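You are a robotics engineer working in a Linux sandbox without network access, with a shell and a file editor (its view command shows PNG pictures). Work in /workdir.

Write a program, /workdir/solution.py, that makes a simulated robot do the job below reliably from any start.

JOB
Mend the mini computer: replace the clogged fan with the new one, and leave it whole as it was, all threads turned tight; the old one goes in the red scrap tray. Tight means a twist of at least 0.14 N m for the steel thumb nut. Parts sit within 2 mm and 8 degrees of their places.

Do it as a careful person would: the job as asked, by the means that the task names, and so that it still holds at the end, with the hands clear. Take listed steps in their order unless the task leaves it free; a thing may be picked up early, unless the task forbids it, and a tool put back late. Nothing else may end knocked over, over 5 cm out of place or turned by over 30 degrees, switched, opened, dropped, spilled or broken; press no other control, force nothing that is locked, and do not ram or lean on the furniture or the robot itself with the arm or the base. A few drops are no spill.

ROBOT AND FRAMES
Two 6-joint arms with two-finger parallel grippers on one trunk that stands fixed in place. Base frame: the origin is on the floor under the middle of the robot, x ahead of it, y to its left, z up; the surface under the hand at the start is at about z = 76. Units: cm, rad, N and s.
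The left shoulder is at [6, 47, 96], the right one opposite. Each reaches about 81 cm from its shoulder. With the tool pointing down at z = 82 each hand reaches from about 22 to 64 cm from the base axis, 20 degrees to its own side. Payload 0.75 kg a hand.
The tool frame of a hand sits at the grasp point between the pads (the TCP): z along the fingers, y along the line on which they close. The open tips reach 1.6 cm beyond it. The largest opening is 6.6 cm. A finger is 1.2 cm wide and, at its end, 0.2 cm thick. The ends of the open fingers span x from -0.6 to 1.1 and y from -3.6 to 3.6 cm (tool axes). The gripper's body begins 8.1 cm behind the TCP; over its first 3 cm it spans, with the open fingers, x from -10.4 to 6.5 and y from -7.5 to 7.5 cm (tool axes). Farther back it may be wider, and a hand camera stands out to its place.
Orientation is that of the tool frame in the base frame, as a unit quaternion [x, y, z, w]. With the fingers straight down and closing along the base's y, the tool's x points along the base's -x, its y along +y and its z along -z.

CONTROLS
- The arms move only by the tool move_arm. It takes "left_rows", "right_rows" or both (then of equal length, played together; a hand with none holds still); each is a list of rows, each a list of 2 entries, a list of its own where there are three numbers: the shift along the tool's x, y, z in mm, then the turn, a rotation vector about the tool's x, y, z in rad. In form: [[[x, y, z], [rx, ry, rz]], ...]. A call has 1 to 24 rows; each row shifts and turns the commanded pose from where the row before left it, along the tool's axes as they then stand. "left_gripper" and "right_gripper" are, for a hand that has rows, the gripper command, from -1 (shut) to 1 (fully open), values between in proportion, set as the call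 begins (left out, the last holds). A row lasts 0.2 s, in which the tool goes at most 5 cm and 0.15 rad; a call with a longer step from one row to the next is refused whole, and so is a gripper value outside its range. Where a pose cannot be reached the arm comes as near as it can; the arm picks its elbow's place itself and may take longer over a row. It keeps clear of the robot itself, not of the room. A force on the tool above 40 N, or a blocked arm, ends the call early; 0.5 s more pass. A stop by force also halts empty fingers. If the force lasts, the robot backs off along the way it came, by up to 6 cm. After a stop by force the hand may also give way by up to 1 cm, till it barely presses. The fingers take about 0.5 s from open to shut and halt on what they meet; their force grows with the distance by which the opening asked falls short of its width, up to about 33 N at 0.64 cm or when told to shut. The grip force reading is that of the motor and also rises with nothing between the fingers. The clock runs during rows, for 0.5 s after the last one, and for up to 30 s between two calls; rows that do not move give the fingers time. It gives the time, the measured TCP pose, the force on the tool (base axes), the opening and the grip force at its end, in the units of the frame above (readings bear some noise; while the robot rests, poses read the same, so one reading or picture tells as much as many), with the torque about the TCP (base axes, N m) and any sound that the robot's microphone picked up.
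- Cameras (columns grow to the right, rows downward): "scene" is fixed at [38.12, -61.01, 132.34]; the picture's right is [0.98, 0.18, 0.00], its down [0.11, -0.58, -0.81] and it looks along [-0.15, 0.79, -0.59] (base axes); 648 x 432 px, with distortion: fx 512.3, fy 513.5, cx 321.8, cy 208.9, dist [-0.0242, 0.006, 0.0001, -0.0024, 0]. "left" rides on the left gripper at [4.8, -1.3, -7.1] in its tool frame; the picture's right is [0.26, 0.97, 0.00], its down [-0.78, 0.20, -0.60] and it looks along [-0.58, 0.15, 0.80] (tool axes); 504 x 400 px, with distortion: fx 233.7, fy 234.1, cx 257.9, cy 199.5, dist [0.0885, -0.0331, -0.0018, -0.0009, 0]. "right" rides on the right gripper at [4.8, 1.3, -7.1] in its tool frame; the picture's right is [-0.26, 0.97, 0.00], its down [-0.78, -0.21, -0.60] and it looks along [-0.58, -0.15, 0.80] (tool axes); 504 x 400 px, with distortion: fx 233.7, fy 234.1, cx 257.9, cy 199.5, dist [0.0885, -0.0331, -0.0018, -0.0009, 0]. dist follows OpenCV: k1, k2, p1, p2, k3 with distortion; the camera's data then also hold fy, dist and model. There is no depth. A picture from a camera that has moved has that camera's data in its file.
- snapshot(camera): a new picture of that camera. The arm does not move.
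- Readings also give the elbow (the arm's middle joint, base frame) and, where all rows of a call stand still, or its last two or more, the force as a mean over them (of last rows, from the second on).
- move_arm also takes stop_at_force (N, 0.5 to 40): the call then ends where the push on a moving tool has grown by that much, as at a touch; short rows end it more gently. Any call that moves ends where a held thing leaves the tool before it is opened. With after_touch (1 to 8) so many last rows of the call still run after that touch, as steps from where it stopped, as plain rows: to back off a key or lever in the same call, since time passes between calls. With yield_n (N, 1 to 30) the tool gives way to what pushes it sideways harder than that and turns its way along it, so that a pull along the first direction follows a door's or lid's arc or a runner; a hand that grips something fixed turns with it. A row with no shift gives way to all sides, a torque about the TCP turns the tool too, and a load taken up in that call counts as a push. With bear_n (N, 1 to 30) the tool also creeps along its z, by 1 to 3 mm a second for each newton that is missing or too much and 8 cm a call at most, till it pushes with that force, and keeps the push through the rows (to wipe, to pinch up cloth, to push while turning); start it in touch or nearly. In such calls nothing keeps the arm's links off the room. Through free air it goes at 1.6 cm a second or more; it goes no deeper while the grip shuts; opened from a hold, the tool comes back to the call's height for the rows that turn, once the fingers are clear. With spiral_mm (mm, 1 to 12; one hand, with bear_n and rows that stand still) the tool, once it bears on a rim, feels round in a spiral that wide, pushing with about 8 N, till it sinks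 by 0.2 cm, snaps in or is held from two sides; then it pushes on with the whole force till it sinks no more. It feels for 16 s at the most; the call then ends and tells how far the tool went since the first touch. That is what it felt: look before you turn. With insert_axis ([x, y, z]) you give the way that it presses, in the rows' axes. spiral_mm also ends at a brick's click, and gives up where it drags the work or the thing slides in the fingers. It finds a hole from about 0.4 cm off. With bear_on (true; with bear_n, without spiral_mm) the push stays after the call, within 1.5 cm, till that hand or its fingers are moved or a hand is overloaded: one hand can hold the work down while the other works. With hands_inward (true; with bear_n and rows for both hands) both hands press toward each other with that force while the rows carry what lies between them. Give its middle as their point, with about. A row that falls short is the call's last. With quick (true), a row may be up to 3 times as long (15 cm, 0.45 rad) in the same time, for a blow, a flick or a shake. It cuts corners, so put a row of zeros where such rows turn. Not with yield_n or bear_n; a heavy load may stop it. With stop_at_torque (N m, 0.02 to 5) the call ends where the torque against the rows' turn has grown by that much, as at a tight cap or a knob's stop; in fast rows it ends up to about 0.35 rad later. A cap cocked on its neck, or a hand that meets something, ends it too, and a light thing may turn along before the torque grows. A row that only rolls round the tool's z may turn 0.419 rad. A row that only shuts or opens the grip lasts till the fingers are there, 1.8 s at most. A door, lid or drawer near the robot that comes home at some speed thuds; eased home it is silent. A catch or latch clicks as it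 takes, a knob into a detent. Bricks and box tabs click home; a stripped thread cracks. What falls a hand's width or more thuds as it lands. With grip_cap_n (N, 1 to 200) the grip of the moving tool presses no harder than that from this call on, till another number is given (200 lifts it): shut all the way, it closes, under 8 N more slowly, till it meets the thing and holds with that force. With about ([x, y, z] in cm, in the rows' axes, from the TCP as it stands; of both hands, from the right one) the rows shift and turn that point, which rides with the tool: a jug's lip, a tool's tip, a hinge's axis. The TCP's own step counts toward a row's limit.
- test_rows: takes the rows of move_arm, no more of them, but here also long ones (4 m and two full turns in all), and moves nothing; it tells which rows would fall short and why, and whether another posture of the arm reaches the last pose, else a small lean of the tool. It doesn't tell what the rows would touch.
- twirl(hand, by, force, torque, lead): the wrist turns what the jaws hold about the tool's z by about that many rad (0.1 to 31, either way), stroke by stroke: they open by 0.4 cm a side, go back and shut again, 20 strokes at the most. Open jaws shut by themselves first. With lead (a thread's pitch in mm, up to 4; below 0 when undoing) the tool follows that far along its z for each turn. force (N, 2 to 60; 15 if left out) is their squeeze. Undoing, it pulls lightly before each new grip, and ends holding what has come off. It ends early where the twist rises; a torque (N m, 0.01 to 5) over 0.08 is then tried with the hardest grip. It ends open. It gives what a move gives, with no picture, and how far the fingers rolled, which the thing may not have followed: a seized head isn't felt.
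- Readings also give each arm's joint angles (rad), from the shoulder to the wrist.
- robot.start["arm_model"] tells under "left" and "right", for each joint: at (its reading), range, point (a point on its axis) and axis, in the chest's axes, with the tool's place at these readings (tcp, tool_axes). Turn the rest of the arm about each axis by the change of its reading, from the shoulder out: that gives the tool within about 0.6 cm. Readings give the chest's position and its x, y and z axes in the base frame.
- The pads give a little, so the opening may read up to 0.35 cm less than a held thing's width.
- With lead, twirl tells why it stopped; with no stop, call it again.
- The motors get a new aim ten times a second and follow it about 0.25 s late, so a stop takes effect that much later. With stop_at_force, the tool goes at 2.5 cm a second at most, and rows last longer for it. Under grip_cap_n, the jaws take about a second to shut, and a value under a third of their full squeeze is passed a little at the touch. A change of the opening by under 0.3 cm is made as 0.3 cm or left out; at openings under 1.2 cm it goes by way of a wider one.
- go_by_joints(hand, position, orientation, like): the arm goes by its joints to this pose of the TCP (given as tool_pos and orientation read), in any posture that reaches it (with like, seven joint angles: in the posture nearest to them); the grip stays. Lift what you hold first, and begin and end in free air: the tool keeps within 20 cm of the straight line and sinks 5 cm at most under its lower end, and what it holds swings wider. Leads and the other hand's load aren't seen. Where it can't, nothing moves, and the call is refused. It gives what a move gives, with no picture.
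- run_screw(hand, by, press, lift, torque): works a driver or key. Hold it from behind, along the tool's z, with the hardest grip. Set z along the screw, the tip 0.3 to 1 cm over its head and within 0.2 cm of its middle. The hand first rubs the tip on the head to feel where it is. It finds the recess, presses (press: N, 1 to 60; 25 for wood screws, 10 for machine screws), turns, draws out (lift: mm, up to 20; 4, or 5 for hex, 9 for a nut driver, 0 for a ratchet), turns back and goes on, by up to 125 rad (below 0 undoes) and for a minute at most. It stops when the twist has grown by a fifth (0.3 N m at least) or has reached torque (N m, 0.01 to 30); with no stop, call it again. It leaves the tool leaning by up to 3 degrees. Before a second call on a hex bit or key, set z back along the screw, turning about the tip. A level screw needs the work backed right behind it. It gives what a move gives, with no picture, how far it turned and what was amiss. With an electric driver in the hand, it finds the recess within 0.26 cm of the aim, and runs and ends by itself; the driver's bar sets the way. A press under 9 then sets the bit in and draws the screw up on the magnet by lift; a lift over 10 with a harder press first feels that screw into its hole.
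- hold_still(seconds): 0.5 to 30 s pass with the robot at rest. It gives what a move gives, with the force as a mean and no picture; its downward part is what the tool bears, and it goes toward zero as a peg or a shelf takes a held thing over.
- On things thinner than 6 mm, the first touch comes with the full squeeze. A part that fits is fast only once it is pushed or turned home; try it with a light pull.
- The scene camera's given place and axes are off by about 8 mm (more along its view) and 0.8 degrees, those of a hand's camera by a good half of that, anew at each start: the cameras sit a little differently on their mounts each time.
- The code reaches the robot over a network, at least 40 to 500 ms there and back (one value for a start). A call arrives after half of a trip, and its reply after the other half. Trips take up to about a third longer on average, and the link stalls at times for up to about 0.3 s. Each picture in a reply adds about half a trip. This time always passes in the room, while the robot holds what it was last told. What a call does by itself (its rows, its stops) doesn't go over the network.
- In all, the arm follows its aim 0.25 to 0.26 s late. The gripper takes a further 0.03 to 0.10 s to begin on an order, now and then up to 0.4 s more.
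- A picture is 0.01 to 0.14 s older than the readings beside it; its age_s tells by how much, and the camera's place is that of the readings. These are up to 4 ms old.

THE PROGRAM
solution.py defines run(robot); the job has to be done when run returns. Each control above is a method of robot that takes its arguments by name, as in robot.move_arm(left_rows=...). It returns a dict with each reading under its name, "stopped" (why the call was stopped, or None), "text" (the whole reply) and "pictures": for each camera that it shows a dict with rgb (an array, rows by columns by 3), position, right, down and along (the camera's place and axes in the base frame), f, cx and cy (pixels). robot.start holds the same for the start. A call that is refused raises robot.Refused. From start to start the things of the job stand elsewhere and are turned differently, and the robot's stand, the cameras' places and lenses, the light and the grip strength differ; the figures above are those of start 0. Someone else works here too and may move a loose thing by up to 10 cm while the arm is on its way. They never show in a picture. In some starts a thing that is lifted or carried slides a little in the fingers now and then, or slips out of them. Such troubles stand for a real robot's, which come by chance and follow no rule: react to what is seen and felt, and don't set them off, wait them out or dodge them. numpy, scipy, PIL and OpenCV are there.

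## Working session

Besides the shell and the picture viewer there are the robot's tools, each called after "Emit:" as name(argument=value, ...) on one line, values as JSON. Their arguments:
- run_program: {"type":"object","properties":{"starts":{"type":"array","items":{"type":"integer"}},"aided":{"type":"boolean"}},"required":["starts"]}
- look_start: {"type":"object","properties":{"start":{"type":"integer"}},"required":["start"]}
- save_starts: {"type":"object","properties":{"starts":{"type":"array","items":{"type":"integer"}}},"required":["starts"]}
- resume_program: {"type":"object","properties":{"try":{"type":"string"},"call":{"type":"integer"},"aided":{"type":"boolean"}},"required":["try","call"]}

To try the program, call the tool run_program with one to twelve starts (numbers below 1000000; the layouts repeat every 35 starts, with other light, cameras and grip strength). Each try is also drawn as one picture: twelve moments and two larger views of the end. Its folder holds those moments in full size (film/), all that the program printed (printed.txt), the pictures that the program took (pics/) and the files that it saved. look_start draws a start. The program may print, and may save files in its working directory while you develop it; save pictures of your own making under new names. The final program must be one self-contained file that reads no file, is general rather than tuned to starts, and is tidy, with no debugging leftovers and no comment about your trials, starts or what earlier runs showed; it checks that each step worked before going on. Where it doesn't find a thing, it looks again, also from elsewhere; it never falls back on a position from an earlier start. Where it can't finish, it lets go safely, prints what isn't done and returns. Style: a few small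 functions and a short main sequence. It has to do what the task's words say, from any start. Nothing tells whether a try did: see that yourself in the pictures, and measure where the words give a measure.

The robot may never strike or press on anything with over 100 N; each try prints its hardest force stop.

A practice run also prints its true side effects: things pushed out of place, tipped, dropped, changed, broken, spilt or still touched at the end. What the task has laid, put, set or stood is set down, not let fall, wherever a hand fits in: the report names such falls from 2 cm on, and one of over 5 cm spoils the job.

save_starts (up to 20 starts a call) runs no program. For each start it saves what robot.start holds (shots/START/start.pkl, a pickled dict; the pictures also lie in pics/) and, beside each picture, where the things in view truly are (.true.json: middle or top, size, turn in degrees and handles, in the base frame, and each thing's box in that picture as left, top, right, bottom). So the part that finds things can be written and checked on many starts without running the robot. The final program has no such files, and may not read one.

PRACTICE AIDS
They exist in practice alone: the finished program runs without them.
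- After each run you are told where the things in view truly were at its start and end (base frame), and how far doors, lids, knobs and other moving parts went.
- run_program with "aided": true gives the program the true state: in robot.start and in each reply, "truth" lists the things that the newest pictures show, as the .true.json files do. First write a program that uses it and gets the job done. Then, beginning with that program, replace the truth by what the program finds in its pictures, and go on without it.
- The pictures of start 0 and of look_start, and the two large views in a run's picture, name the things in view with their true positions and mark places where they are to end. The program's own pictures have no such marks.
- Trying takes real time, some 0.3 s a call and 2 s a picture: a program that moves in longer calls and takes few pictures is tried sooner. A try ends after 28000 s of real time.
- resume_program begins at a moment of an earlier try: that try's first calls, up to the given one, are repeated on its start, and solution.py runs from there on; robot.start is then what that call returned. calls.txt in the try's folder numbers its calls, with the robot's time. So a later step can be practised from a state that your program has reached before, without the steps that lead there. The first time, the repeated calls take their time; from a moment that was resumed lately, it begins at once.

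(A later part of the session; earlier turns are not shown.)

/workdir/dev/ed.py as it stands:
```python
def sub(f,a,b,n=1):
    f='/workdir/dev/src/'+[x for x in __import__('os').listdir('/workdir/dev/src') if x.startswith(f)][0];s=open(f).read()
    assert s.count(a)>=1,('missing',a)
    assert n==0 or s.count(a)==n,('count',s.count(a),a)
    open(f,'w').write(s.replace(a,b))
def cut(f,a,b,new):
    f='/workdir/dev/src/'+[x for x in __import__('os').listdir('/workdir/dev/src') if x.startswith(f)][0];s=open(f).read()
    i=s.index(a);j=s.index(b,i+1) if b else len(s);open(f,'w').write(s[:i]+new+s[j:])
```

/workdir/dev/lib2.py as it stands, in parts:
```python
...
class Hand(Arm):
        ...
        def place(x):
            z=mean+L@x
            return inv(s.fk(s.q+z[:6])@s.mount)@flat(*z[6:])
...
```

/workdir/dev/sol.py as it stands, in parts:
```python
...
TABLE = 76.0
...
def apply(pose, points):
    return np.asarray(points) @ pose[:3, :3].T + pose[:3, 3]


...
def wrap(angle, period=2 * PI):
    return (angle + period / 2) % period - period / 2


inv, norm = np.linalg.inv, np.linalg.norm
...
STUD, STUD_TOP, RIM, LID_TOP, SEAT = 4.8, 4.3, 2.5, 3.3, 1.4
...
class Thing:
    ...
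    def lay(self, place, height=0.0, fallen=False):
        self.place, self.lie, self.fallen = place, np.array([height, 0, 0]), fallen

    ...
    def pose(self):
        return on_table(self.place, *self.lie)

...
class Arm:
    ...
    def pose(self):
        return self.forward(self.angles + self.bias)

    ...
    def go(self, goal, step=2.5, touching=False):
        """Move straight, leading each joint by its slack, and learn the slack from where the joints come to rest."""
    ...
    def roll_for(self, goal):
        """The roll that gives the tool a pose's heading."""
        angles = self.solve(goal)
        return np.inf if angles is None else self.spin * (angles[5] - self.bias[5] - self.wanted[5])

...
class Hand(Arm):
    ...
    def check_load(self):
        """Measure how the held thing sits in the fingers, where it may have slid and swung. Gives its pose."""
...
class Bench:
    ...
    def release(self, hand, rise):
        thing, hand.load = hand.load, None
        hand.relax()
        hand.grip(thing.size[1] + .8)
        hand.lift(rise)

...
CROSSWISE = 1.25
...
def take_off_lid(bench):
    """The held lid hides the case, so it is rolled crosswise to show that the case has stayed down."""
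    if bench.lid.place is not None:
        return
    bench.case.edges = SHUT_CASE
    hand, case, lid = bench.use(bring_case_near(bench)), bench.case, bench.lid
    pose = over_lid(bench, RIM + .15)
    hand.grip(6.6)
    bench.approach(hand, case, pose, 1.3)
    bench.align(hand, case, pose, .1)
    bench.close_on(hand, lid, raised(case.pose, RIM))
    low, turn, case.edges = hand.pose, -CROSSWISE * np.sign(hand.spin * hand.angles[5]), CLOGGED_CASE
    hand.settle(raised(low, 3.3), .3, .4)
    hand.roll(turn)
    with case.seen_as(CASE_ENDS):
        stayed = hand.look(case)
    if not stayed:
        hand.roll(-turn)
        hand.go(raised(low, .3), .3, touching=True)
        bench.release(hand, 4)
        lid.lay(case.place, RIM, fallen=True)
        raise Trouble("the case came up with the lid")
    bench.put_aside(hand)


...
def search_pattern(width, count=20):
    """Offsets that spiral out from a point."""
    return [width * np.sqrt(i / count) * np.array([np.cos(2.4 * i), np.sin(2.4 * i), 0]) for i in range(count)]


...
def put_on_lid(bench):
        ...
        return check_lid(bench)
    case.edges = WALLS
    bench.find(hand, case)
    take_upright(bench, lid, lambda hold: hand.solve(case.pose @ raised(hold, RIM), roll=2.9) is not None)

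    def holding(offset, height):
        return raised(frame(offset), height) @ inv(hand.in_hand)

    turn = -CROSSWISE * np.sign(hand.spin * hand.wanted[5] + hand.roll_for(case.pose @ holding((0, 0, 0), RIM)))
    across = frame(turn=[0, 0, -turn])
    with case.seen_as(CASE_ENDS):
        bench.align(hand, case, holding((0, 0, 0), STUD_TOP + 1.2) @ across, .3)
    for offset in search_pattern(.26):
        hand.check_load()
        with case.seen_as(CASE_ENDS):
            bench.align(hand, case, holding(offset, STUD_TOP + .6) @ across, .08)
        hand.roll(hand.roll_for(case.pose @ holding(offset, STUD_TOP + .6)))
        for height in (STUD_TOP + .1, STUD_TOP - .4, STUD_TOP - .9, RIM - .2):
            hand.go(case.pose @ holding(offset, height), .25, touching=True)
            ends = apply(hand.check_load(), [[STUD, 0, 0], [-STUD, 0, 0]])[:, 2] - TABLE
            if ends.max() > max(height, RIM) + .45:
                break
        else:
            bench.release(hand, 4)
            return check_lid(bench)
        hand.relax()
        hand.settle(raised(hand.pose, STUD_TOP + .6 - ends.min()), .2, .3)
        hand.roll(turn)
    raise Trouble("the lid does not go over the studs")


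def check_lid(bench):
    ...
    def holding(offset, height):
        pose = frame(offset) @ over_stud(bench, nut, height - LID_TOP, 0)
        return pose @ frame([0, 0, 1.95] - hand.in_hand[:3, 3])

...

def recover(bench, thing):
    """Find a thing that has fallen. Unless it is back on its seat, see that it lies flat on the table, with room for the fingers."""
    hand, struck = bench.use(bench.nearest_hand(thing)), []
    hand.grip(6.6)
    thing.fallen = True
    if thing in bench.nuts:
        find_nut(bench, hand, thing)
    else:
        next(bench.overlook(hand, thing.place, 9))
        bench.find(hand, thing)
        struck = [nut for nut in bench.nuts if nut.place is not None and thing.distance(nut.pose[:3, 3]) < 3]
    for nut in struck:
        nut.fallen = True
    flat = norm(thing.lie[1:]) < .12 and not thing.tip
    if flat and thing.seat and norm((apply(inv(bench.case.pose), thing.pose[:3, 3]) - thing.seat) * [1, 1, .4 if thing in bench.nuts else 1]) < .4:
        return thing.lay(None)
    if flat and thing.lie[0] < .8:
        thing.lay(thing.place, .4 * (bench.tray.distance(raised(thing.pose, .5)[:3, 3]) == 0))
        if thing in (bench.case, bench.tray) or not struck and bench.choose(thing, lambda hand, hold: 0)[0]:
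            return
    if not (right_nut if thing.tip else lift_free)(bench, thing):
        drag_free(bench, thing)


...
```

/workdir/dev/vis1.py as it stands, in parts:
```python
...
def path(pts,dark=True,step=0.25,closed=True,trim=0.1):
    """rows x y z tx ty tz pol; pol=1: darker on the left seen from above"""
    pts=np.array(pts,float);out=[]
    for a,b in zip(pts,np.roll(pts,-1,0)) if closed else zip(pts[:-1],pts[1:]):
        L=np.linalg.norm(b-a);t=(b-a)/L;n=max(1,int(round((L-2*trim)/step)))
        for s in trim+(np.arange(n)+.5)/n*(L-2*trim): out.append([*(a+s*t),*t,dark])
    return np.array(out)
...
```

```bash
cd /workdir/dev; cat src/d_arm.py src/e_hand.py
```

```text
# ---------------------------------------------------------------- arms

JOINTS = [0, 1, 3, 4, 5, 6]
ENCODER_STEP = 2 * PI / 4096
STIFFNESS = np.array([100, 230, 250, 60, 60, 14.])
BIAS_DOUBT = np.array([.02, .03, .03, .06, .06, .06])
STAND_EDGE = (17.5, 80.5)
STROKE = 5.6
STILL = [[0, 0, 0], [0, 0, 0]]


class Arm:
    """Motion of a soft arm. True angles are readings plus a bias; each joint rests within a band of slack round its aim."""

    def __init__(self, robot, side):
        model, chest = robot.start["arm_model"][side], np.array(robot.start["chest position"])
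        self.robot, self.side, self.sign = robot, side, 1 if side == "left" else -1
        self.zero, self.limits, self.axes, self.pivots = (np.array(model[key])[JOINTS] for key in ("at", "range", "axis", "point"))
        self.axes, self.pivots = self.axes / norm(self.axes, axis=1)[:, None], self.pivots + chest
        self.tool, self.shoulder = from_axes(model["tcp"] + chest, *model["tool_axes"]), self.pivots[0, :2]
        self.spin = -np.sign(self.axes[5] @ self.tool[:3, 2])
        self.bias, self.heard = np.zeros(6), ""
        self.slack = np.array([[0, 3], [-5, 16], [2, 7], [0, 3], [-3, 4], [0, 4]]) / 1000
        self.slack_doubt = np.array([np.diag(pair) ** 2 for pair in [(3, 1), (10, 4), (5, 2), (3, 1), (4, 1.5), (2, 1)]]) / 1e6
        self.note(robot.start)
        self.aim, self.wanted = self.angles.copy(), self.angles.copy()

    def note(self, reply):
        self.heard += str(reply.get("heard", ""))
        if self.side + "_joint angles" in reply:
            self.angles = np.round(np.array(reply[self.side + "_joint angles"])[JOINTS] / ENCODER_STEP) * ENCODER_STEP
            self.opening, self.push = reply[self.side + "_grip_width"], reply[self.side + "_ft_force"][2]
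        return reply

    def chain(self, angles):
        """The tool's pose and the Jacobian."""
        pose, axes, pivots = np.eye(4), [], []
        for axis, pivot, angle in zip(self.axes, self.pivots, angles - self.zero):
            axes.append(pose[:3, :3] @ axis)
            pivots.append(apply(pose, pivot))
            turn = frame(pivot, axis * angle)
            turn[:3, 3] -= turn[:3, :3] @ pivot
            pose = pose @ turn
        pose = pose @ self.tool
        return pose, np.vstack([np.cross(axes, pose[:3, 3] - pivots).T, np.transpose(axes)])

    def forward(self, angles):
        return self.chain(angles)[0]

    @property
    def pose(self):
        return self.forward(self.angles + self.bias)

    def solve(self, goal, seed=None, bend=.25, roll=3.0):
        """Angles that give a pose, with the elbow and the wrist well bent; None if there are none."""
        if norm(apply(goal, [0, 0, -20]) - self.pivots[1]) > 60.6 * np.cos(bend / 2):
            return None
        angles = self.zero.copy() if seed is None else seed.copy()
        for _ in range(50):
            pose, jacobian = self.chain(angles)
            change = np.linalg.solve(jacobian, np.r_[goal[:3, 3] - pose[:3, 3], turn_of(goal @ inv(pose))])
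            angles += change * min(1, .4 / (np.abs(change).max() + 1e-12))
            if np.abs(change).max() < 1e-5:
                angles[5] = wrap(angles[5] - self.bias[5]) + self.bias[5]
                read = angles - self.bias
                inside = np.all(((read > self.limits[:, 0] + .04) & (read < self.limits[:, 1] - .04))[:5])
                return angles if inside and min(read[2], read[4]) > .8 * bend and abs(read[5]) < roll else None
        return None

    def reaches(self, *poses):
        """Whether the arm has these poses with room to spare and the hand clear of the robot's stand."""
        return all(np.all(norm(np.maximum(middles[:, ::2] - STAND_EDGE, 0), axis=1) > radii + 2.3)
                   and self.solve(pose, bend=.5, roll=2.75) is not None for pose in poses for middles, radii in [self.spheres(pose, 0)])

    def above(self, pose, rise):
        """A raised pose, drawn in toward the shoulder if the arm is too short for it."""
        wrist = apply(raised(pose, rise), [0, 0, -20]) - self.pivots[1]
        return frame([*wrist[:2] * min(0, 59.8 / norm(wrist) - 1), rise]) @ pose

    def route(self, goal, step=2.5):
        """Joint readings along the straight way to a pose."""
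        start = self.angles + self.bias
        end = self.solve(goal, roll=max(3, abs(self.angles[5]) + .03))
        if end is None:
            raise Trouble("a pose is out of reach")
        first, last = self.forward(start), self.forward(np.r_[end[:5], start[5]])
        count = int(max(*gap(first, last) / [step, .12], abs(end[5] - start[5]) / .13)) + 1
        angles, route = start, []
        for share in np.arange(1, count + 1) / count:
            angles = self.solve(between(first, last, share) @ frame(turn=[0, 0, self.spin * share * (start[5] - end[5])]), angles, .1)
            if angles is None:
                raise Trouble("the way is out of reach")
            route.append(angles - self.bias)
        return route

    def rows(self, aims):
        poses, rows = [self.forward(aim) for aim in [self.aim, *aims]], []
        for start, end in zip(poses, poses[1:]):
            count = int(max(gap(start, end) / [4.5, .14])) + 1
            parts = [between(start, end, i / count) for i in range(count + 1)]
            rows += [[(10 * step[:3, 3]).tolist(), turn_of(step).tolist()] for step in (inv(a) @ b for a, b in zip(parts, parts[1:]))]
        return rows

    def send(self, rows, aim, **options):
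        """Play rows that end at this aim. Tells whether a stop on torque came; any other stop is trouble."""
        self.aim = aim.copy()
        for first in range(0, len(rows), 24):
            reply = self.note(self.robot.move_arm(**{self.side + "_rows": rows[first:first + 24]}, **options))
            if reply["stopped"] or "out of reach" in reply["text"]:
                self.aim, self.wanted = self.angles.copy(), self.angles.copy()
                self.slack_doubt[:, 0, 0] += .004 ** 2
                if "stop_at_torque" in options and "torque" in str(reply["stopped"]):
                    return True
                raise Trouble(reply["stopped"] or "the arm fell short")
        return False

    def go(self, goal, step=2.5, touching=False):
        """Move straight, leading each joint by its slack, and learn the slack from where the joints come to rest."""
        start, self.wanted = self.angles, self.angles.copy()
        lead, way, aims = self.aim - start, np.zeros(6), []
        for angles in self.route(goal, step):
            moving = np.abs(angles - self.wanted) > .0009
            way[moving], self.wanted[moving] = np.sign(angles - self.wanted)[moving], angles[moving]
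            lead = np.where(way, self.slack[:, 0] + way * self.slack[:, 1], lead)
            aims.append(self.wanted + lead)
        aims += [aims[-1], aims[-1], self.wanted + self.slack[:, 0]]
        self.send(self.rows(aims), aims[-1])
        travel = np.abs(self.angles - start)[:5].max()
        self.slack_doubt += np.diag([.0003 + .01 * travel, .0001 + .003 * travel]) ** 2
        at_edge = (way * (self.angles - start) > .002) | (way * (self.wanted - self.angles) > .002)
        for joint in [] if touching else np.flatnonzero(at_edge):
            edge, doubt = np.array([1, way[joint]]), self.slack_doubt[joint]
            gain = doubt @ edge / (edge @ doubt @ edge + .002 ** 2)
            self.slack[joint] += gain * (aims[-2][joint] - self.angles[joint] - edge @ self.slack[joint])
            self.slack[joint, 1] = max(self.slack[joint, 1], .002)
            self.slack_doubt[joint] -= np.outer(gain, edge @ doubt)

    def settle(self, goal, within=.15, step=2.5):
        for _ in range(3):
            self.go(goal, step)
            if gap(self.pose, goal)[0] < within:
                return

    def lift(self, rise):
        self.settle(self.above(self.pose, rise), .5, 1)

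    def press(self, force):
        """Bear down with about this force (N) at the pose last asked for."""
        aim = self.wanted + self.slack[:, 0] - self.chain(self.wanted)[1][2] * force / 100 / STIFFNESS
        self.send(self.rows([aim, aim]), aim)

    def relax(self):
        self.wanted = self.angles.copy()
        self.press(0)

    def roll(self, by, step=.41, **options):
        """Turn the wrist alone; counterclockwise from above is positive."""
        count, change = int(abs(by) / step) + 1, np.r_[np.zeros(5), self.spin * by]
        self.wanted = self.wanted + change
        return self.send([[[0, 0, 0], [0, 0, -by / count]]] * count + [STILL], self.aim + change, **options)

    def wind_up(self, by):
        """Roll as little as need be to leave the wrist room for a turn."""
        angle = self.spin * self.wanted[5]
        change = np.clip(angle, -STROKE / 2 - min(by, 0), STROKE / 2 - max(by, 0)) - angle
        if change:
            self.roll(change)

    def roll_for(self, goal):
        """The roll that gives the tool a pose's heading."""
        angles = self.solve(goal)
        return np.inf if angles is None else self.spin * (angles[5] - self.bias[5] - self.wanted[5])

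    def grip(self, opening):
        self.send([STILL], self.aim, **{self.side + "_gripper": float(np.clip(opening / 3.3 - 1, -1, 1))})

    def spheres(self, pose, opening):
        """Middles and radii of balls that cover the hand; the first four are the fingers."""
        balls = [(.4, s * (opening / 2 + out), z, r) for s in (-1, 1) for out, z, r in ((.4, -.3, .9), (1.1, -3.5, 1.7))]
        balls += [(0, y, -10, 3) for y in (-5, 0, 5)] + [(0, 0, z, 3.5) for z in (-14, -19)]
        balls = np.array(balls + [(-8.2, 0, -10.2, 2.9), (5.3, -1.3 * self.sign, -8, 1.8)])
        return apply(pose, balls[:, :3]), balls[:, 3]


class Hand(Arm):
    """An arm with its camera, and what it holds."""

    def __init__(self, robot, side):
        super().__init__(robot, side)
        s = self.sign
        self.mount = from_axes([4.8, -1.27 * s, -7.06], [.2562 * s, .9666, 0], [-.7758, .2055 * s, -.5966], [-.5767, .1532 * s, .8025])
        self.bias_doubt, self.looked_at = np.diag(BIAS_DOUBT ** 2), self.angles
        self.load, self.in_hand, self.partner, self.mount_score = None, None, None, 0

    def snapshot(self):
        """A picture that belongs to the last readings: it is taken again if the arm has crept since."""
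        for _ in range(4):
            angles, shot = self.angles, self.note(self.robot.snapshot(camera=self.side))["pictures"][self.side]
            if norm(apply(self.forward(angles), [4.8, -1.27 * self.sign, -7.06]) - shot["position"]) > .25:
                self.note(self.robot.hold_still(seconds=.5))
            if np.all(self.angles == angles):
                break
        picture = Picture(shot)
        picture.camera = self.pose @ self.mount
        return picture

    def calibrate(self):
        """Find how the camera sits on the hand, from the outline of the fingers. The best match so far is kept."""
        mount, doubt, least = self.mount, np.diag([.25, .25, .45, .005, .005, .005]), 1
        for opening, guesses, reach in ((6.6, (-3, -1, 1, 3), 12), (2.2, (0,), 5)):
            self.grip(opening)
            picture, edges = self.snapshot(), finger_edges(self.opening)
            score, x, left = max((picture.fit(edges, lambda x: inv(mount @ frame(*np.split(doubt @ x, 2))), [*guess, 0, 0, 0], reach)
                                  for guess in itertools.product(guesses, repeat=3)), key=lambda fit: fit[0])
            mount, doubt, least = mount @ frame(*np.split(doubt @ x, 2)), doubt @ np.linalg.cholesky(left), min(least, score)
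        if least > max(self.mount_score, .6):
            self.mount, self.mount_score = mount, least

    def view(self, hide_load=True):
        picture = self.snapshot()
        picture.hidden[300:] = 1
        for sign in (-1, 1):
            pixels = picture.project(apply(inv(self.mount), finger_outline(self.opening, sign, 5.5, 0)))
            picture.cover(np.vstack([pixels, pixels[0] + [300 * sign, 0], pixels[0] + [300 * sign, 500], pixels[-1] + [0, 300]]))
        picture.hide(self.partner.pose, [[x * wide, y * wide, z] for z, wide in ((1.6, .8), (-5, 2.8)) for x in (-1, 1) for y in (-1, 1)])
        if self.load and hide_load:
            picture.hide(self.pose @ self.in_hand, self.load.corners())
        return picture

    def look(self, thing, zones=(), hidden=()):
        """Find a thing at its place or in some zones (middle, span, height, lean), leaving out boxes (pose, corners) of others.
        That corrects its place and the joints' bias. Tells whether it was seen."""
        picture = self.view()
        for pose, corners in hidden:
            picture.hide(pose, corners)
        known = np.r_[thing.place, thing.lie]
        guesses = [known] + [np.r_[place, thing.lie] for place in
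                             picture.scan(thing.edges, thing.lie[0], thing.place, (1.3, 1.3, min(.2, thing.period)), 3)]
        for middle, span, height, lean in zones:
            edges, spans = moved(thing.edges, frame(turn=[lean, 0, 0])), (span, span, PI if lean else thing.period / 2)
            guesses += [np.r_[place, height, lean, 0] for place in picture.scan(edges, height, np.r_[middle[:2], thing.place[2]], spans)]
        travel = (np.abs(self.angles - self.looked_at) * [1, 1, 1, 1, 1, .05]).max()
        loose = 1e-4 + thing.fallen * (1 if zones else .4)
        doubt = np.diag(np.r_[np.zeros(6), 1, 1, .1 if thing.period else 1e-4, loose * np.array([.5, .15, .15])] ** 2)
        doubt[:6, :6] = self.bias_doubt + np.eye(6) * (.003 + .02 * travel) ** 2
        spread, fits = np.linalg.cholesky(doubt), []
        for guess, reach in itertools.product(guesses, (4, 9)):
            def state(x, guess=guess):
                return np.split(np.r_[self.bias, guess] + spread @ x, [6, 9])

            def pose_for(x):
                bias, place, lie = state(x)
                return inv(self.forward(self.angles + bias) @ self.mount) @ on_table(place, *lie)

            score, x, left = picture.fit(thing.edges, pose_for, np.zeros(12), reach)
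            score -= picture.off_colour(thing, pose_for(x))
            fits.append((score - .004 * x @ x - .12 * (norm(guess - known) > 3 or thing.fallen), *state(x), left))
        score, bias, place, lie, left = max(fits, key=lambda fit: fit[0])
        if score > .42:
            self.bias, thing.place, thing.lie, self.looked_at = bias, place, lie, self.angles
            self.bias_doubt = (spread @ left @ spread.T)[:6, :6]
        return score > .42

    def check_load(self):
        """Measure how the held thing sits in the fingers, where it may have slid and swung. Gives its pose."""
        picture, known, spread, best = self.view(hide_load=False), self.in_hand, np.array([.25, .03, .25, .01, .08, .01]), .35
        if abs(self.opening - self.load.size[1] + .12) > .45:
            raise Trouble(f"the {self.load.name} is not in the hand")

        def in_hand(x):
            return frame(known[:3, 3] * [1, 0, 1] + (spread * x)[:3], (spread * x)[3:]) @ frame(turn=turn_of(known))

        for lean, down, along in itertools.product((0, -1.5, 1.5), (0, 1, 2, -1, 3), (0, -1, 1, -2, 2)):
            guess = np.array([along, 0, down, 0, lean, 0])
            score, x, _ = picture.fit(self.load.edges, lambda x: inv(self.mount) @ in_hand(guess + x), np.zeros(6))
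            score -= .003 * norm(guess + x) ** 2 + .06 * guess.any()
            if score > best:
                best, self.in_hand = score, in_hand(guess + x)
            if best > .72:
                break
        return self.pose @ self.in_hand

    def left_behind(self, case, point, rise):
        """Whether a point of the case has stayed down while the hand rose from it."""
        picture, spread, fits = self.view(), np.array([.3, .3, .3, .05, .05, .04]), []
        for hung in (frame(), frame([0, 0, rise]), frame([0, 0, .56 * rise], [0, -rise * point[0] / 52, 0])):
            def pose(x, hung=hung):
                return case.pose @ hung @ frame(*np.split(spread * x, 2))

            score, x, _ = picture.fit(case.edges, lambda x: inv(picture.camera) @ pose(x), np.zeros(6), 6)
            fits.append((score - .004 * x @ x, apply(pose(x), point)[2] - TABLE - point[2]))
        score, risen = max(fits)
        return score > .4 and risen < rise / 2
```

```bash
cd /workdir/dev; cp -r src src_061; cat > /tmp/e.py <<'EOF'
import sys; sys.path.insert(0,'/workdir/dev')
from ed import *
sub('h','''    if flat and thing.seat and norm((apply(inv(bench.case.pose), thing.pose[:3, 3]) - thing.seat) * [1, 1, .4 if thing in bench.nuts else 1]) < .4:
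        return thing.lay(None)
''','''    if flat and thing.seat and on_seat(bench, thing):
        return thing.lay(None)
''')
sub('h','''def recover(bench, thing):
''','''def on_seat(bench, part):
    shift = apply(inv(bench.case.pose), part.pose[:3, 3]) - part.seat
    if part in bench.nuts:
        return norm(shift * [1, 1, .4]) < .4
    return norm(shift) < .4 and abs(wrap(part.place[2] - bench.case.place[2], part.period)) < .1


def recover(bench, thing):
''')
sub('h','''    turn = -CROSSWISE * np.sign(hand.spin * hand.wanted[5] + hand.roll_for(case.pose @ holding((0, 0, 0), RIM)))
''','''    def ends():
        return apply(hand.pose @ hand.in_hand, [[STUD, 0, 0], [-STUD, 0, 0]])[:, 2] - TABLE

    def sinks(offset, height):
        hand.go(case.pose @ holding(offset, height), .25, touching=True)
        hand.check_load()
        return ends().max() < max(height, RIM) + .45

    turn = -CROSSWISE * np.sign(hand.spin * hand.wanted[5] + hand.roll_for(case.pose @ holding((0, 0, 0), RIM)))
''')
cut('h','''        for height in (STUD_TOP + .1, STUD_TOP - .4, STUD_TOP - .9, RIM - .2):''','''            bench.release(hand, 4)
            return check_lid(bench)''','''        if (all(sinks(offset, STUD_TOP - depth) for depth in (-.1, .4, .9))
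                and any(sinks(offset + nudge, RIM - .2) for nudge in search_pattern(.3, 6))):
''')
sub('h','STUD_TOP + .6 - ends.min()','STUD_TOP + .6 - ends().min()')
EOF
python /tmp/e.py; python build.py; grep -n "Thing(" src/g_bench.py; sed -n '/^def put_on_lid/,/^def check_lid/p' sol.py; cat t30.py; cat ../solution.py
```

```text
11:        self.case = Thing("case", SHUT_CASE, (12.2, 5.8, 4.6), PI, 1.2, tilts)
12:        self.lid = Thing("lid", LID, (12.2, 5.8, .8), PI, seat=[0, 0, RIM], skin=LID_SKIN)
13:        self.nuts = [Thing("nut", NUT, (2.1, 2.1, 1.3), 0, along=.15, seat=[end * STUD, 0, LID_TOP]) for end in (1, -1)]
14:        self.old_fan = Thing("old fan", OLD_FAN, (4, 4, 1), PI / 2, tilts=tilts, seat=[0, 0, SEAT], skin=BLADES, clean=False)
15:        self.new_fan = Thing("new fan", NEW_FAN, (4, 4, 1), PI / 2, tilts=tilts, skin=BLADES, clean=True)
16:        self.tray = Thing("tray", TRAY, (8.5, 10, 2.2), PI)
def put_on_lid(bench):
    """The lid is lined up crosswise and rolled back; then it tries for the studs, a little apart each time."""
    hand, case, lid = bench.use(bring_case_near(bench)), bench.case, bench.lid
    bench.travel(hand, case.pose @ raised(over_lid(bench, RIM), 5))
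    if lid.place is None:
        return check_lid(bench)
    case.edges = WALLS
    bench.find(hand, case)
    take_upright(bench, lid, lambda hold: hand.solve(case.pose @ raised(hold, RIM), roll=2.9) is not None)

    def holding(offset, height):
        return raised(frame(offset), height) @ inv(hand.in_hand)

    def ends():
        return apply(hand.pose @ hand.in_hand, [[STUD, 0, 0], [-STUD, 0, 0]])[:, 2] - TABLE

    def sinks(offset, height):
        hand.go(case.pose @ holding(offset, height), .25, touching=True)
        hand.check_load()
        return ends().max() < max(height, RIM) + .45

    turn = -CROSSWISE * np.sign(hand.spin * hand.wanted[5] + hand.roll_for(case.pose @ holding((0, 0, 0), RIM)))
    across = frame(turn=[0, 0, -turn])
    with case.seen_as(CASE_ENDS):
        bench.align(hand, case, holding((0, 0, 0), STUD_TOP + 1.2) @ across, .3)
    for offset in search_pattern(.26):
        hand.check_load()
        with case.seen_as(CASE_ENDS):
            bench.align(hand, case, holding(offset, STUD_TOP + .6) @ across, .08)
        hand.roll(hand.roll_for(case.pose @ holding(offset, STUD_TOP + .6)))
        if (all(sinks(offset, STUD_TOP - depth) for depth in (-.1, .4, .9))
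                and any(sinks(offset + nudge, RIM - .2) for nudge in search_pattern(.3, 6))):
            bench.release(hand, 4)
            return check_lid(bench)
        hand.relax()
        hand.settle(raised(hand.pose, STUD_TOP + .6 - ends().min()), .2, .3)
        hand.roll(turn)
    raise Trouble("the lid does not go over the studs")


def check_lid(bench):
import glob,re,sys,numpy as np
for f in sorted(sum([glob.glob('/workdir/runs/%s*/log.txt'%a) for a in sys.argv[1:]],[])):
    L=open(f).read().split('\n');seq=None
    for i,l in enumerate(L):
        if 'STEP 6' in l: seq=[]
        if seq is not None and ' load ' in l and 'lid' in l and 'err' in l:
            v=[np.array(x.split(),float) for x in re.findall(r'\[([^\]]*)\]',l)]
            seq.append('%.1f'%(v[1][2]-v[2][2]-76))
        if seq is not None and 'PRINT' in l: seq.append('!')
        if seq is not None and 'check_lid' in l: seq.append('(%s)'%re.findall(r'\[([^\]]*)\]',L[i+1])[1].split()[0])
        if 'STEP 7' in l and seq is not None:
            if len(seq)>6: print(f.split('/')[3][:3]+f.split('/')[3][9:],' '.join(seq[:34]))
            else: print(seq[-2],seq[-1],end='; ')
            seq=None
import sys
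sys.path.insert(0,'/workdir/dev')
import wrap
def run(robot):
    wrap.main(robot)
```

```bash
cd /workdir/dev; cat src/g_bench.py
```

```text
# ---------------------------------------------------------------- finding and moving things

class Bench:
    """The hands, the things and the ways to find, take and put them. A part that is on the case or in a hand has no place."""

    def __init__(self, robot):
        self.robot, self.top = robot, Top()
        self.hands = [Hand(robot, side) for side in ("left", "right")]
        self.hands[0].partner, self.hands[1].partner = self.hands[::-1]
        tilts = (0, .25, -.25, .5, -.5)
        self.case = Thing("case", SHUT_CASE, (12.2, 5.8, 4.6), PI, 1.2, tilts)
        self.lid = Thing("lid", LID, (12.2, 5.8, .8), PI, seat=[0, 0, RIM], skin=LID_SKIN)
        self.nuts = [Thing("nut", NUT, (2.1, 2.1, 1.3), 0, along=.15, seat=[end * STUD, 0, LID_TOP]) for end in (1, -1)]
        self.old_fan = Thing("old fan", OLD_FAN, (4, 4, 1), PI / 2, tilts=tilts, seat=[0, 0, SEAT], skin=BLADES, clean=False)
        self.new_fan = Thing("new fan", NEW_FAN, (4, 4, 1), PI / 2, tilts=tilts, skin=BLADES, clean=True)
        self.tray = Thing("tray", TRAY, (8.5, 10, 2.2), PI)
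        self.worker = self.home = self.stand = None

    def others(self, *but):
        things = [self.case, self.lid, *self.nuts, self.old_fan, self.new_fan, self.tray]
        return [thing for thing in things if thing.place is not None and thing not in but]

    def nearest_hand(self, thing):
        return min(self.hands, key=lambda hand: norm(thing.place[:2] - hand.shoulder))

    def travel(self, hand, goal):
        """Go to a pose: straight if it is all but above or below, else up, across and down."""
        start = hand.pose
        if norm((goal - start)[:2, 3]) > .8 or gap(start, goal)[1] > .2:
            lowest = [[0, 0, 1.6]] if hand.load is None else apply(hand.in_hand, hand.load.corners())
            way = np.linspace(start[:3, 3], goal[:3, 3], 20) * [1, 1, 0] + [0, 0, TABLE]
            near_case = self.case.place is not None and self.case.distance(way).min() < 8
            floor = TABLE + (1 if hand.load is self.case else 6 if near_case else 3.5)
            for pose in (start, goal):
                rise = floor - apply(pose, lowest)[:, 2].min()
                if rise > .2:
                    hand.settle(hand.above(pose, rise), .4)
        hand.go(goal, 2.5 if gap(hand.pose, goal)[0] > 5 else .7)

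    def rest(self, hand):
        goal = on_table((25, 33 * hand.sign, 0), 18) @ grasp(0, 0)
        if gap(hand.pose, goal)[0] > 4:
            self.travel(hand, goal)

    def use(self, hand):
        self.rest(hand.partner)
        return hand

    def overlook(self, hand, place, height):
        """Take the hand to three views of a place, one after another."""
        way = place[:2] - hand.shoulder
        middle = hand.shoulder + way * min(1, 51 / norm(way))
        for turn in (0, 2.1, -2.1):
            yaw = np.arctan2(way[1], way[0]) + turn
            self.travel(hand, on_table((*middle, yaw), height) @ grasp(0, 0) @ frame([3, 0, 0]))
            yield

    def survey(self, hand, thing):
        """Map the top round a thing anew."""
        for _ in self.overlook(hand, thing.place, 11):
            if self.search(hand, thing):
                self.top.survey(hand.view(), 30, self.others())

    def scene(self):
        for hand in self.hands:
            self.rest(hand)
        return Picture(self.robot.snapshot(camera="scene")["pictures"]["scene"])

    def views(self):
        """Wide pictures of the top, first from the scene camera and then from each hand."""
        yield self.scene()
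        for hand, x in itertools.product(self.hands, (31, 42)):
            self.travel(self.use(hand), on_table((x, 9 * hand.sign, 0), 18) @ grasp(0, 0))
            yield hand.view()

    def spot(self, thing):
        """Search the whole top for a thing, in one view after another till the match is clear. Tells whether there was any."""
        spread, best = np.array([1, 1, 1.5, .03, .03, .1]), .8
        middle = np.array([43, 0, 0 if thing.place is None else thing.place[2]])
        for picture in self.views():
            for other in self.others(thing):
                picture.hide(other.pose, other.corners() * [.9, .9, 1])
            for place in picture.scan(thing.edges, 0, middle, (24, 40, thing.period / 2)):
                pose = inv(picture.camera) @ on_table(place)
                score = (picture.fit(thing.edges, lambda x: pose @ frame(*np.split(spread * x, 2)), np.zeros(6), 3)[0]
                         + picture.contrast(thing.edges, place[None], 0, .2)[0] - picture.off_colour(thing, pose))
                if score > best:
                    best = score
                    thing.lay(place)
            if best > 1.2:
                break
        return best > .8

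    def decoys(self, thing):
        """Boxes (pose, corners) of what might be taken for a thing. One that has fallen may lie in the case or the tray."""
        others = self.others(thing, *(self.case, self.tray) * thing.fallen)
        boxes = [(other.pose, other.corners() * (1 if other in self.nuts else [.7, .7, 1])) for other in others]
        if thing in self.nuts:
            boxes += [(self.case.pose @ frame(nut.seat), nut.corners()) for nut in self.nuts if nut.place is None]
            boxes += [(self.case.pose, VENTS)] * (self.lid.place is None)
        return boxes

    def search(self, hand, thing):
        """Look for a thing all round its place; for one that has fallen, on and against the case too."""
        zones = [(thing.place, 14, thing.lie[0], 0)]
        if thing.fallen:
            zones = [(thing.place, 16, 0, 0)] + [(self.case.place, 7, height, 0) for height in (SEAT, RIM, LID_TOP) if thing is not self.case]
            zones += [(self.case.place, span, height, .5) for span, height in ((9, 1.3), (4, 3.6)) if thing is self.lid]
        return hand.look(thing, zones, self.decoys(thing))

    def find(self, hand, thing):
        """See a thing from where the hand is, else from higher up and other sides, else in wide views."""
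        if self.search(hand, thing):
            return
        if hand.load is None:
            if any(self.search(hand, thing) for _ in self.overlook(hand, thing.place, 14)):
                return
            if thing not in self.nuts:
                self.spot(thing)
        thing.fallen = True
        raise Trouble(f"the {thing.name} is not where it was")

    def align(self, hand, thing, pose, within=.12):
        """Bring the tool to a pose given in a thing's frame, looking at the thing after each move."""
        for _ in range(5):
            self.travel(hand, thing.pose @ pose)
            if not hand.look(thing):
                raise Trouble(f"the {thing.name} is out of sight")
            miss = (thing.pose @ pose - hand.pose)[:3, 3]
            if norm(miss * [1, 1, .5]) < within:
                return

    def approach(self, hand, thing, pose, above, higher=4):
        """Come over a thing, find it and stop a little above a pose given in its frame."""
        self.travel(hand, raised(thing.pose @ pose, above + higher))
        self.find(hand, thing)
        self.align(hand, thing, raised(pose, above), .2)

    def clearance(self, hand, pose, opening, *but):
        """The least gap between the hand and the things, or what may lie low on the table."""
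        middles, radii = hand.spheres(pose, opening)
        return min([(middles[4:, 2] - radii[4:]).min() - TABLE - 2.4] + [(thing.distance(middles) - radii).min() for thing in self.others(*but)])

    def effort(self, hand, pose, thing, *but):
        """How awkward it is to hold a thing at a pose: tilted, cramped, or with the hand's bulk toward the back of the desk."""
        clearance = self.clearance(hand, pose, thing.size[1] + 1, thing, *but)
        if clearance < .3 - thing.fallen or not hand.reaches(pose, raised(pose, 6)):
            return np.inf
        return 6 * norm(pose[:2, 2]) + 4 * max(0, 1.5 - clearance) - pose[0, 0]

    def room(self, thing, places):
        """How much more room than it needs a thing has at each place, with the fingers at its sides."""
        half = thing.size[:2] / 2
        spots = [complex(x, y) for x, y in itertools.product(*(np.linspace(-h, h, int(1.4 * h) + 2) for h in half))]
        spots = np.r_[spots, (half[1] + 1) * 1j ** np.arange(4)][:, None] * np.exp(1j * places[:, 2]) + places[:, :2] @ [1, 1j]
        return self.top.room(np.dstack([spots.real, spots.imag]), self.others(thing), thing).min(0) - .8

    def free_places(self, thing, cost):
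        """The places where a thing has room, and their costs, which favour the roomy ones."""
        places = np.array(list(itertools.product(range(24, 58), range(-36, 37), np.arange(12) * PI / 6)), float)
        room = self.room(thing, places)
        return places[room > 0], (cost(places) - 3 * np.minimum(room, 2.5))[room > 0]

    def best_place(self, hand, thing, hold, places, costs, height=0.0, receiver=None):
        """The least cost, and its place, among the places that a hand reaches with a given hold on a thing,
        and from where the receiver, if there is one, can take it."""
        wrist = apply(hold, [0, 0, -20])
        radii = np.abs((places[:, :2] - hand.shoulder) @ [1, 1j] + complex(*wrist[:2]) * np.exp(1j * places[:, 2]))
        order, best = [i for i in np.argsort(costs) if 24 < radii[i] < 57.5], (np.inf, None)
        for i in [order[rank] for rank in np.unique(np.geomspace(1, 9999, 150).astype(int) - 1) if rank < len(order)]:
            if costs[i] - 1 < best[0]:
                pose = on_table(places[i], height)
                cost = costs[i] + self.effort(hand, pose @ hold, thing, *[self.tray] * (height > 0))
                if receiver and cost < best[0]:
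                    cost += min(self.effort(receiver, pose @ other, thing) for other in thing.grasps) + 1
                best = min(best, (cost, places[i]), key=lambda option: option[0])
        return best

    def choose(self, thing, cost, holds=None):
        """The hand and the grasp for taking a thing; cost(hand, grasp) tells what comes of each."""
        under = [other for other in self.others(thing) if other.distance(thing.pose[:3, 3]) < .1]
        in_way = np.vstack([apply(self.case.pose, POSTS)] + [apply(other.pose, other.edges[:, :3]) for other in under])
        options = [(np.inf, None, None)]
        for hand, hold in itertools.product(self.hands, holds or thing.grasps):
            effort = self.effort(hand, thing.pose @ hold, thing, *under)
            if effort < np.inf:
                fingers = [[.4, side * (thing.size[1] / 2 + .8 + .4 * up), 1.2 - up] for side in (-1, 1) for up in (0, 1, 2)]
                cramped = max(0, 1.5 - norm(apply(thing.pose @ hold, fingers)[:, None] - in_way, axis=2).min()) if under else 0
                options.append((effort + 10 * cramped + cost(hand, hold), hand, hold))
        return min(options, key=lambda option: option[0])[1:]

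    def close_on(self, hand, thing, pose):
        """Shut the fingers on a thing that is at a pose."""
        hand.grip(0)
        if abs(hand.opening - thing.size[1] + .12) > .35:
            thing.lay(place_of(pose), pose[2, 3] - TABLE, fallen=True)
            raise Trouble(f"the fingers missed the {thing.name}")
        hand.in_hand = inv(hand.pose) @ pose
        hand.in_hand[1, 3] = 0
        if thing.place is not None and not thing.fallen:
            self.top.clear(thing)
        hand.load = thing
        thing.lay(None)

    def take(self, hand, thing, hold):
        self.use(hand).grip(thing.size[1] + 1.5)
        self.approach(hand, thing, hold, thing.size[2] + .6 - apply(hold, [0, 0, 1.6])[2])
        self.align(hand, thing, hold, .17)
        self.close_on(hand, thing, thing.pose)

    def release(self, hand, rise):
        thing, hand.load = hand.load, None
        hand.relax()
        hand.grip(thing.size[1] + .8)
        hand.lift(rise)

    def set_down(self, hand, place, height=0.0):
        thing = hand.load
        if not thing.tip:
            hand.check_load()
        self.travel(hand, on_table(place, height + .6) @ inv(hand.in_hand))
        hand.go(on_table(place, height - .25) @ inv(hand.in_hand), .3, touching=True)
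        thing.lay(place_of(hand.pose @ hand.in_hand), height)
        self.release(hand, thing.size[2] + 2.5)
        if not (thing.tip or hand.look(thing)):
            thing.fallen = True
            raise Trouble(f"the {thing.name} is not where it was put")

    def park(self, hand, cost, receiver=None):
        """Set the held thing down at the free place that costs least, after a look that it is still free."""
        thing = hand.load
        for _ in range(4):
            _, place = self.best_place(hand, thing, inv(hand.in_hand), *self.free_places(thing, cost), receiver=receiver)
            if place is None:
                self.top.forget_specks()
                continue
            self.travel(hand, on_table(place, 3.6) @ inv(hand.in_hand))
            self.top.survey(hand.view(), 24, self.others())
            if self.room(thing, place[None])[0] > -.4:
                self.top.bare &= norm(self.top.cells[..., :2] - place[:2], axis=2) > .5
                return self.set_down(hand, place)
        raise Trouble(f"there is no room for the {thing.name}")

    def put_aside(self, hand):
        """Park the held thing near the case, in easy reach and away from the front edge. The lid's way is kept apart from the nuts."""
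        thing, origin = hand.load, (self.home if hand.load is self.case else self.case.place)[:2]
        nuts = [nut.place[:2] for nut in self.nuts if nut.place is not None]

        def closeness(points, ends):
            return np.maximum(10 - norm(np.linspace(origin, ends, 6).reshape(6, -1, 2) - points, axis=2).min(0), 0)

        def cost(places, parked=thing):
            spots = places[:, :2]
            far, near_edge = np.maximum([norm(spots - hand.shoulder, axis=1) - 52, 36 - spots[:, 0]], 0)
            plain = norm(spots - origin, axis=1) + 1.5 * far + .6 * near_edge
            if parked is self.lid:
                return plain + 3 * sum(closeness(nut, spots) for nut in nuts)
            if parked not in self.nuts:
                return plain
            if self.lid.place is not None:
                return plain + 3 * closeness(spots, self.lid.place[:2])
            wanted, costs = self.free_places(self.lid, lambda places: cost(places, self.lid))
            return plain + 3 * sum(closeness(spots, wanted[best, :2]) for best in np.argsort(costs)[:1])

        self.park(hand, cost)

    def pass_on(self, thing, receiver):
        """Move a thing to where the receiver takes it more easily; with the receiver itself, if it can."""
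        origin = self.case.place if thing.place is None else thing.place

        def cost(places):
            return 2 * np.maximum(norm(places[:, :2] - receiver.shoulder, axis=1) - 54, 0) + .3 * norm(places[:, :2] - origin[:2], axis=1)

        hand = next((hand for hand in self.hands if hand.load is thing), None)
        if hand is None:
            places, costs = self.free_places(thing, cost)
            hand, hold = self.choose(thing, lambda hand, hold: self.best_place(hand, thing, hold, places, costs)[0] + 30 * (hand is not receiver))
            if hand is None:
                thing.fallen = True
                raise Trouble(f"the {thing.name} lies where no hand gets at it")
            self.take(hand, thing, hold)
        self.park(hand, cost, receiver)
```

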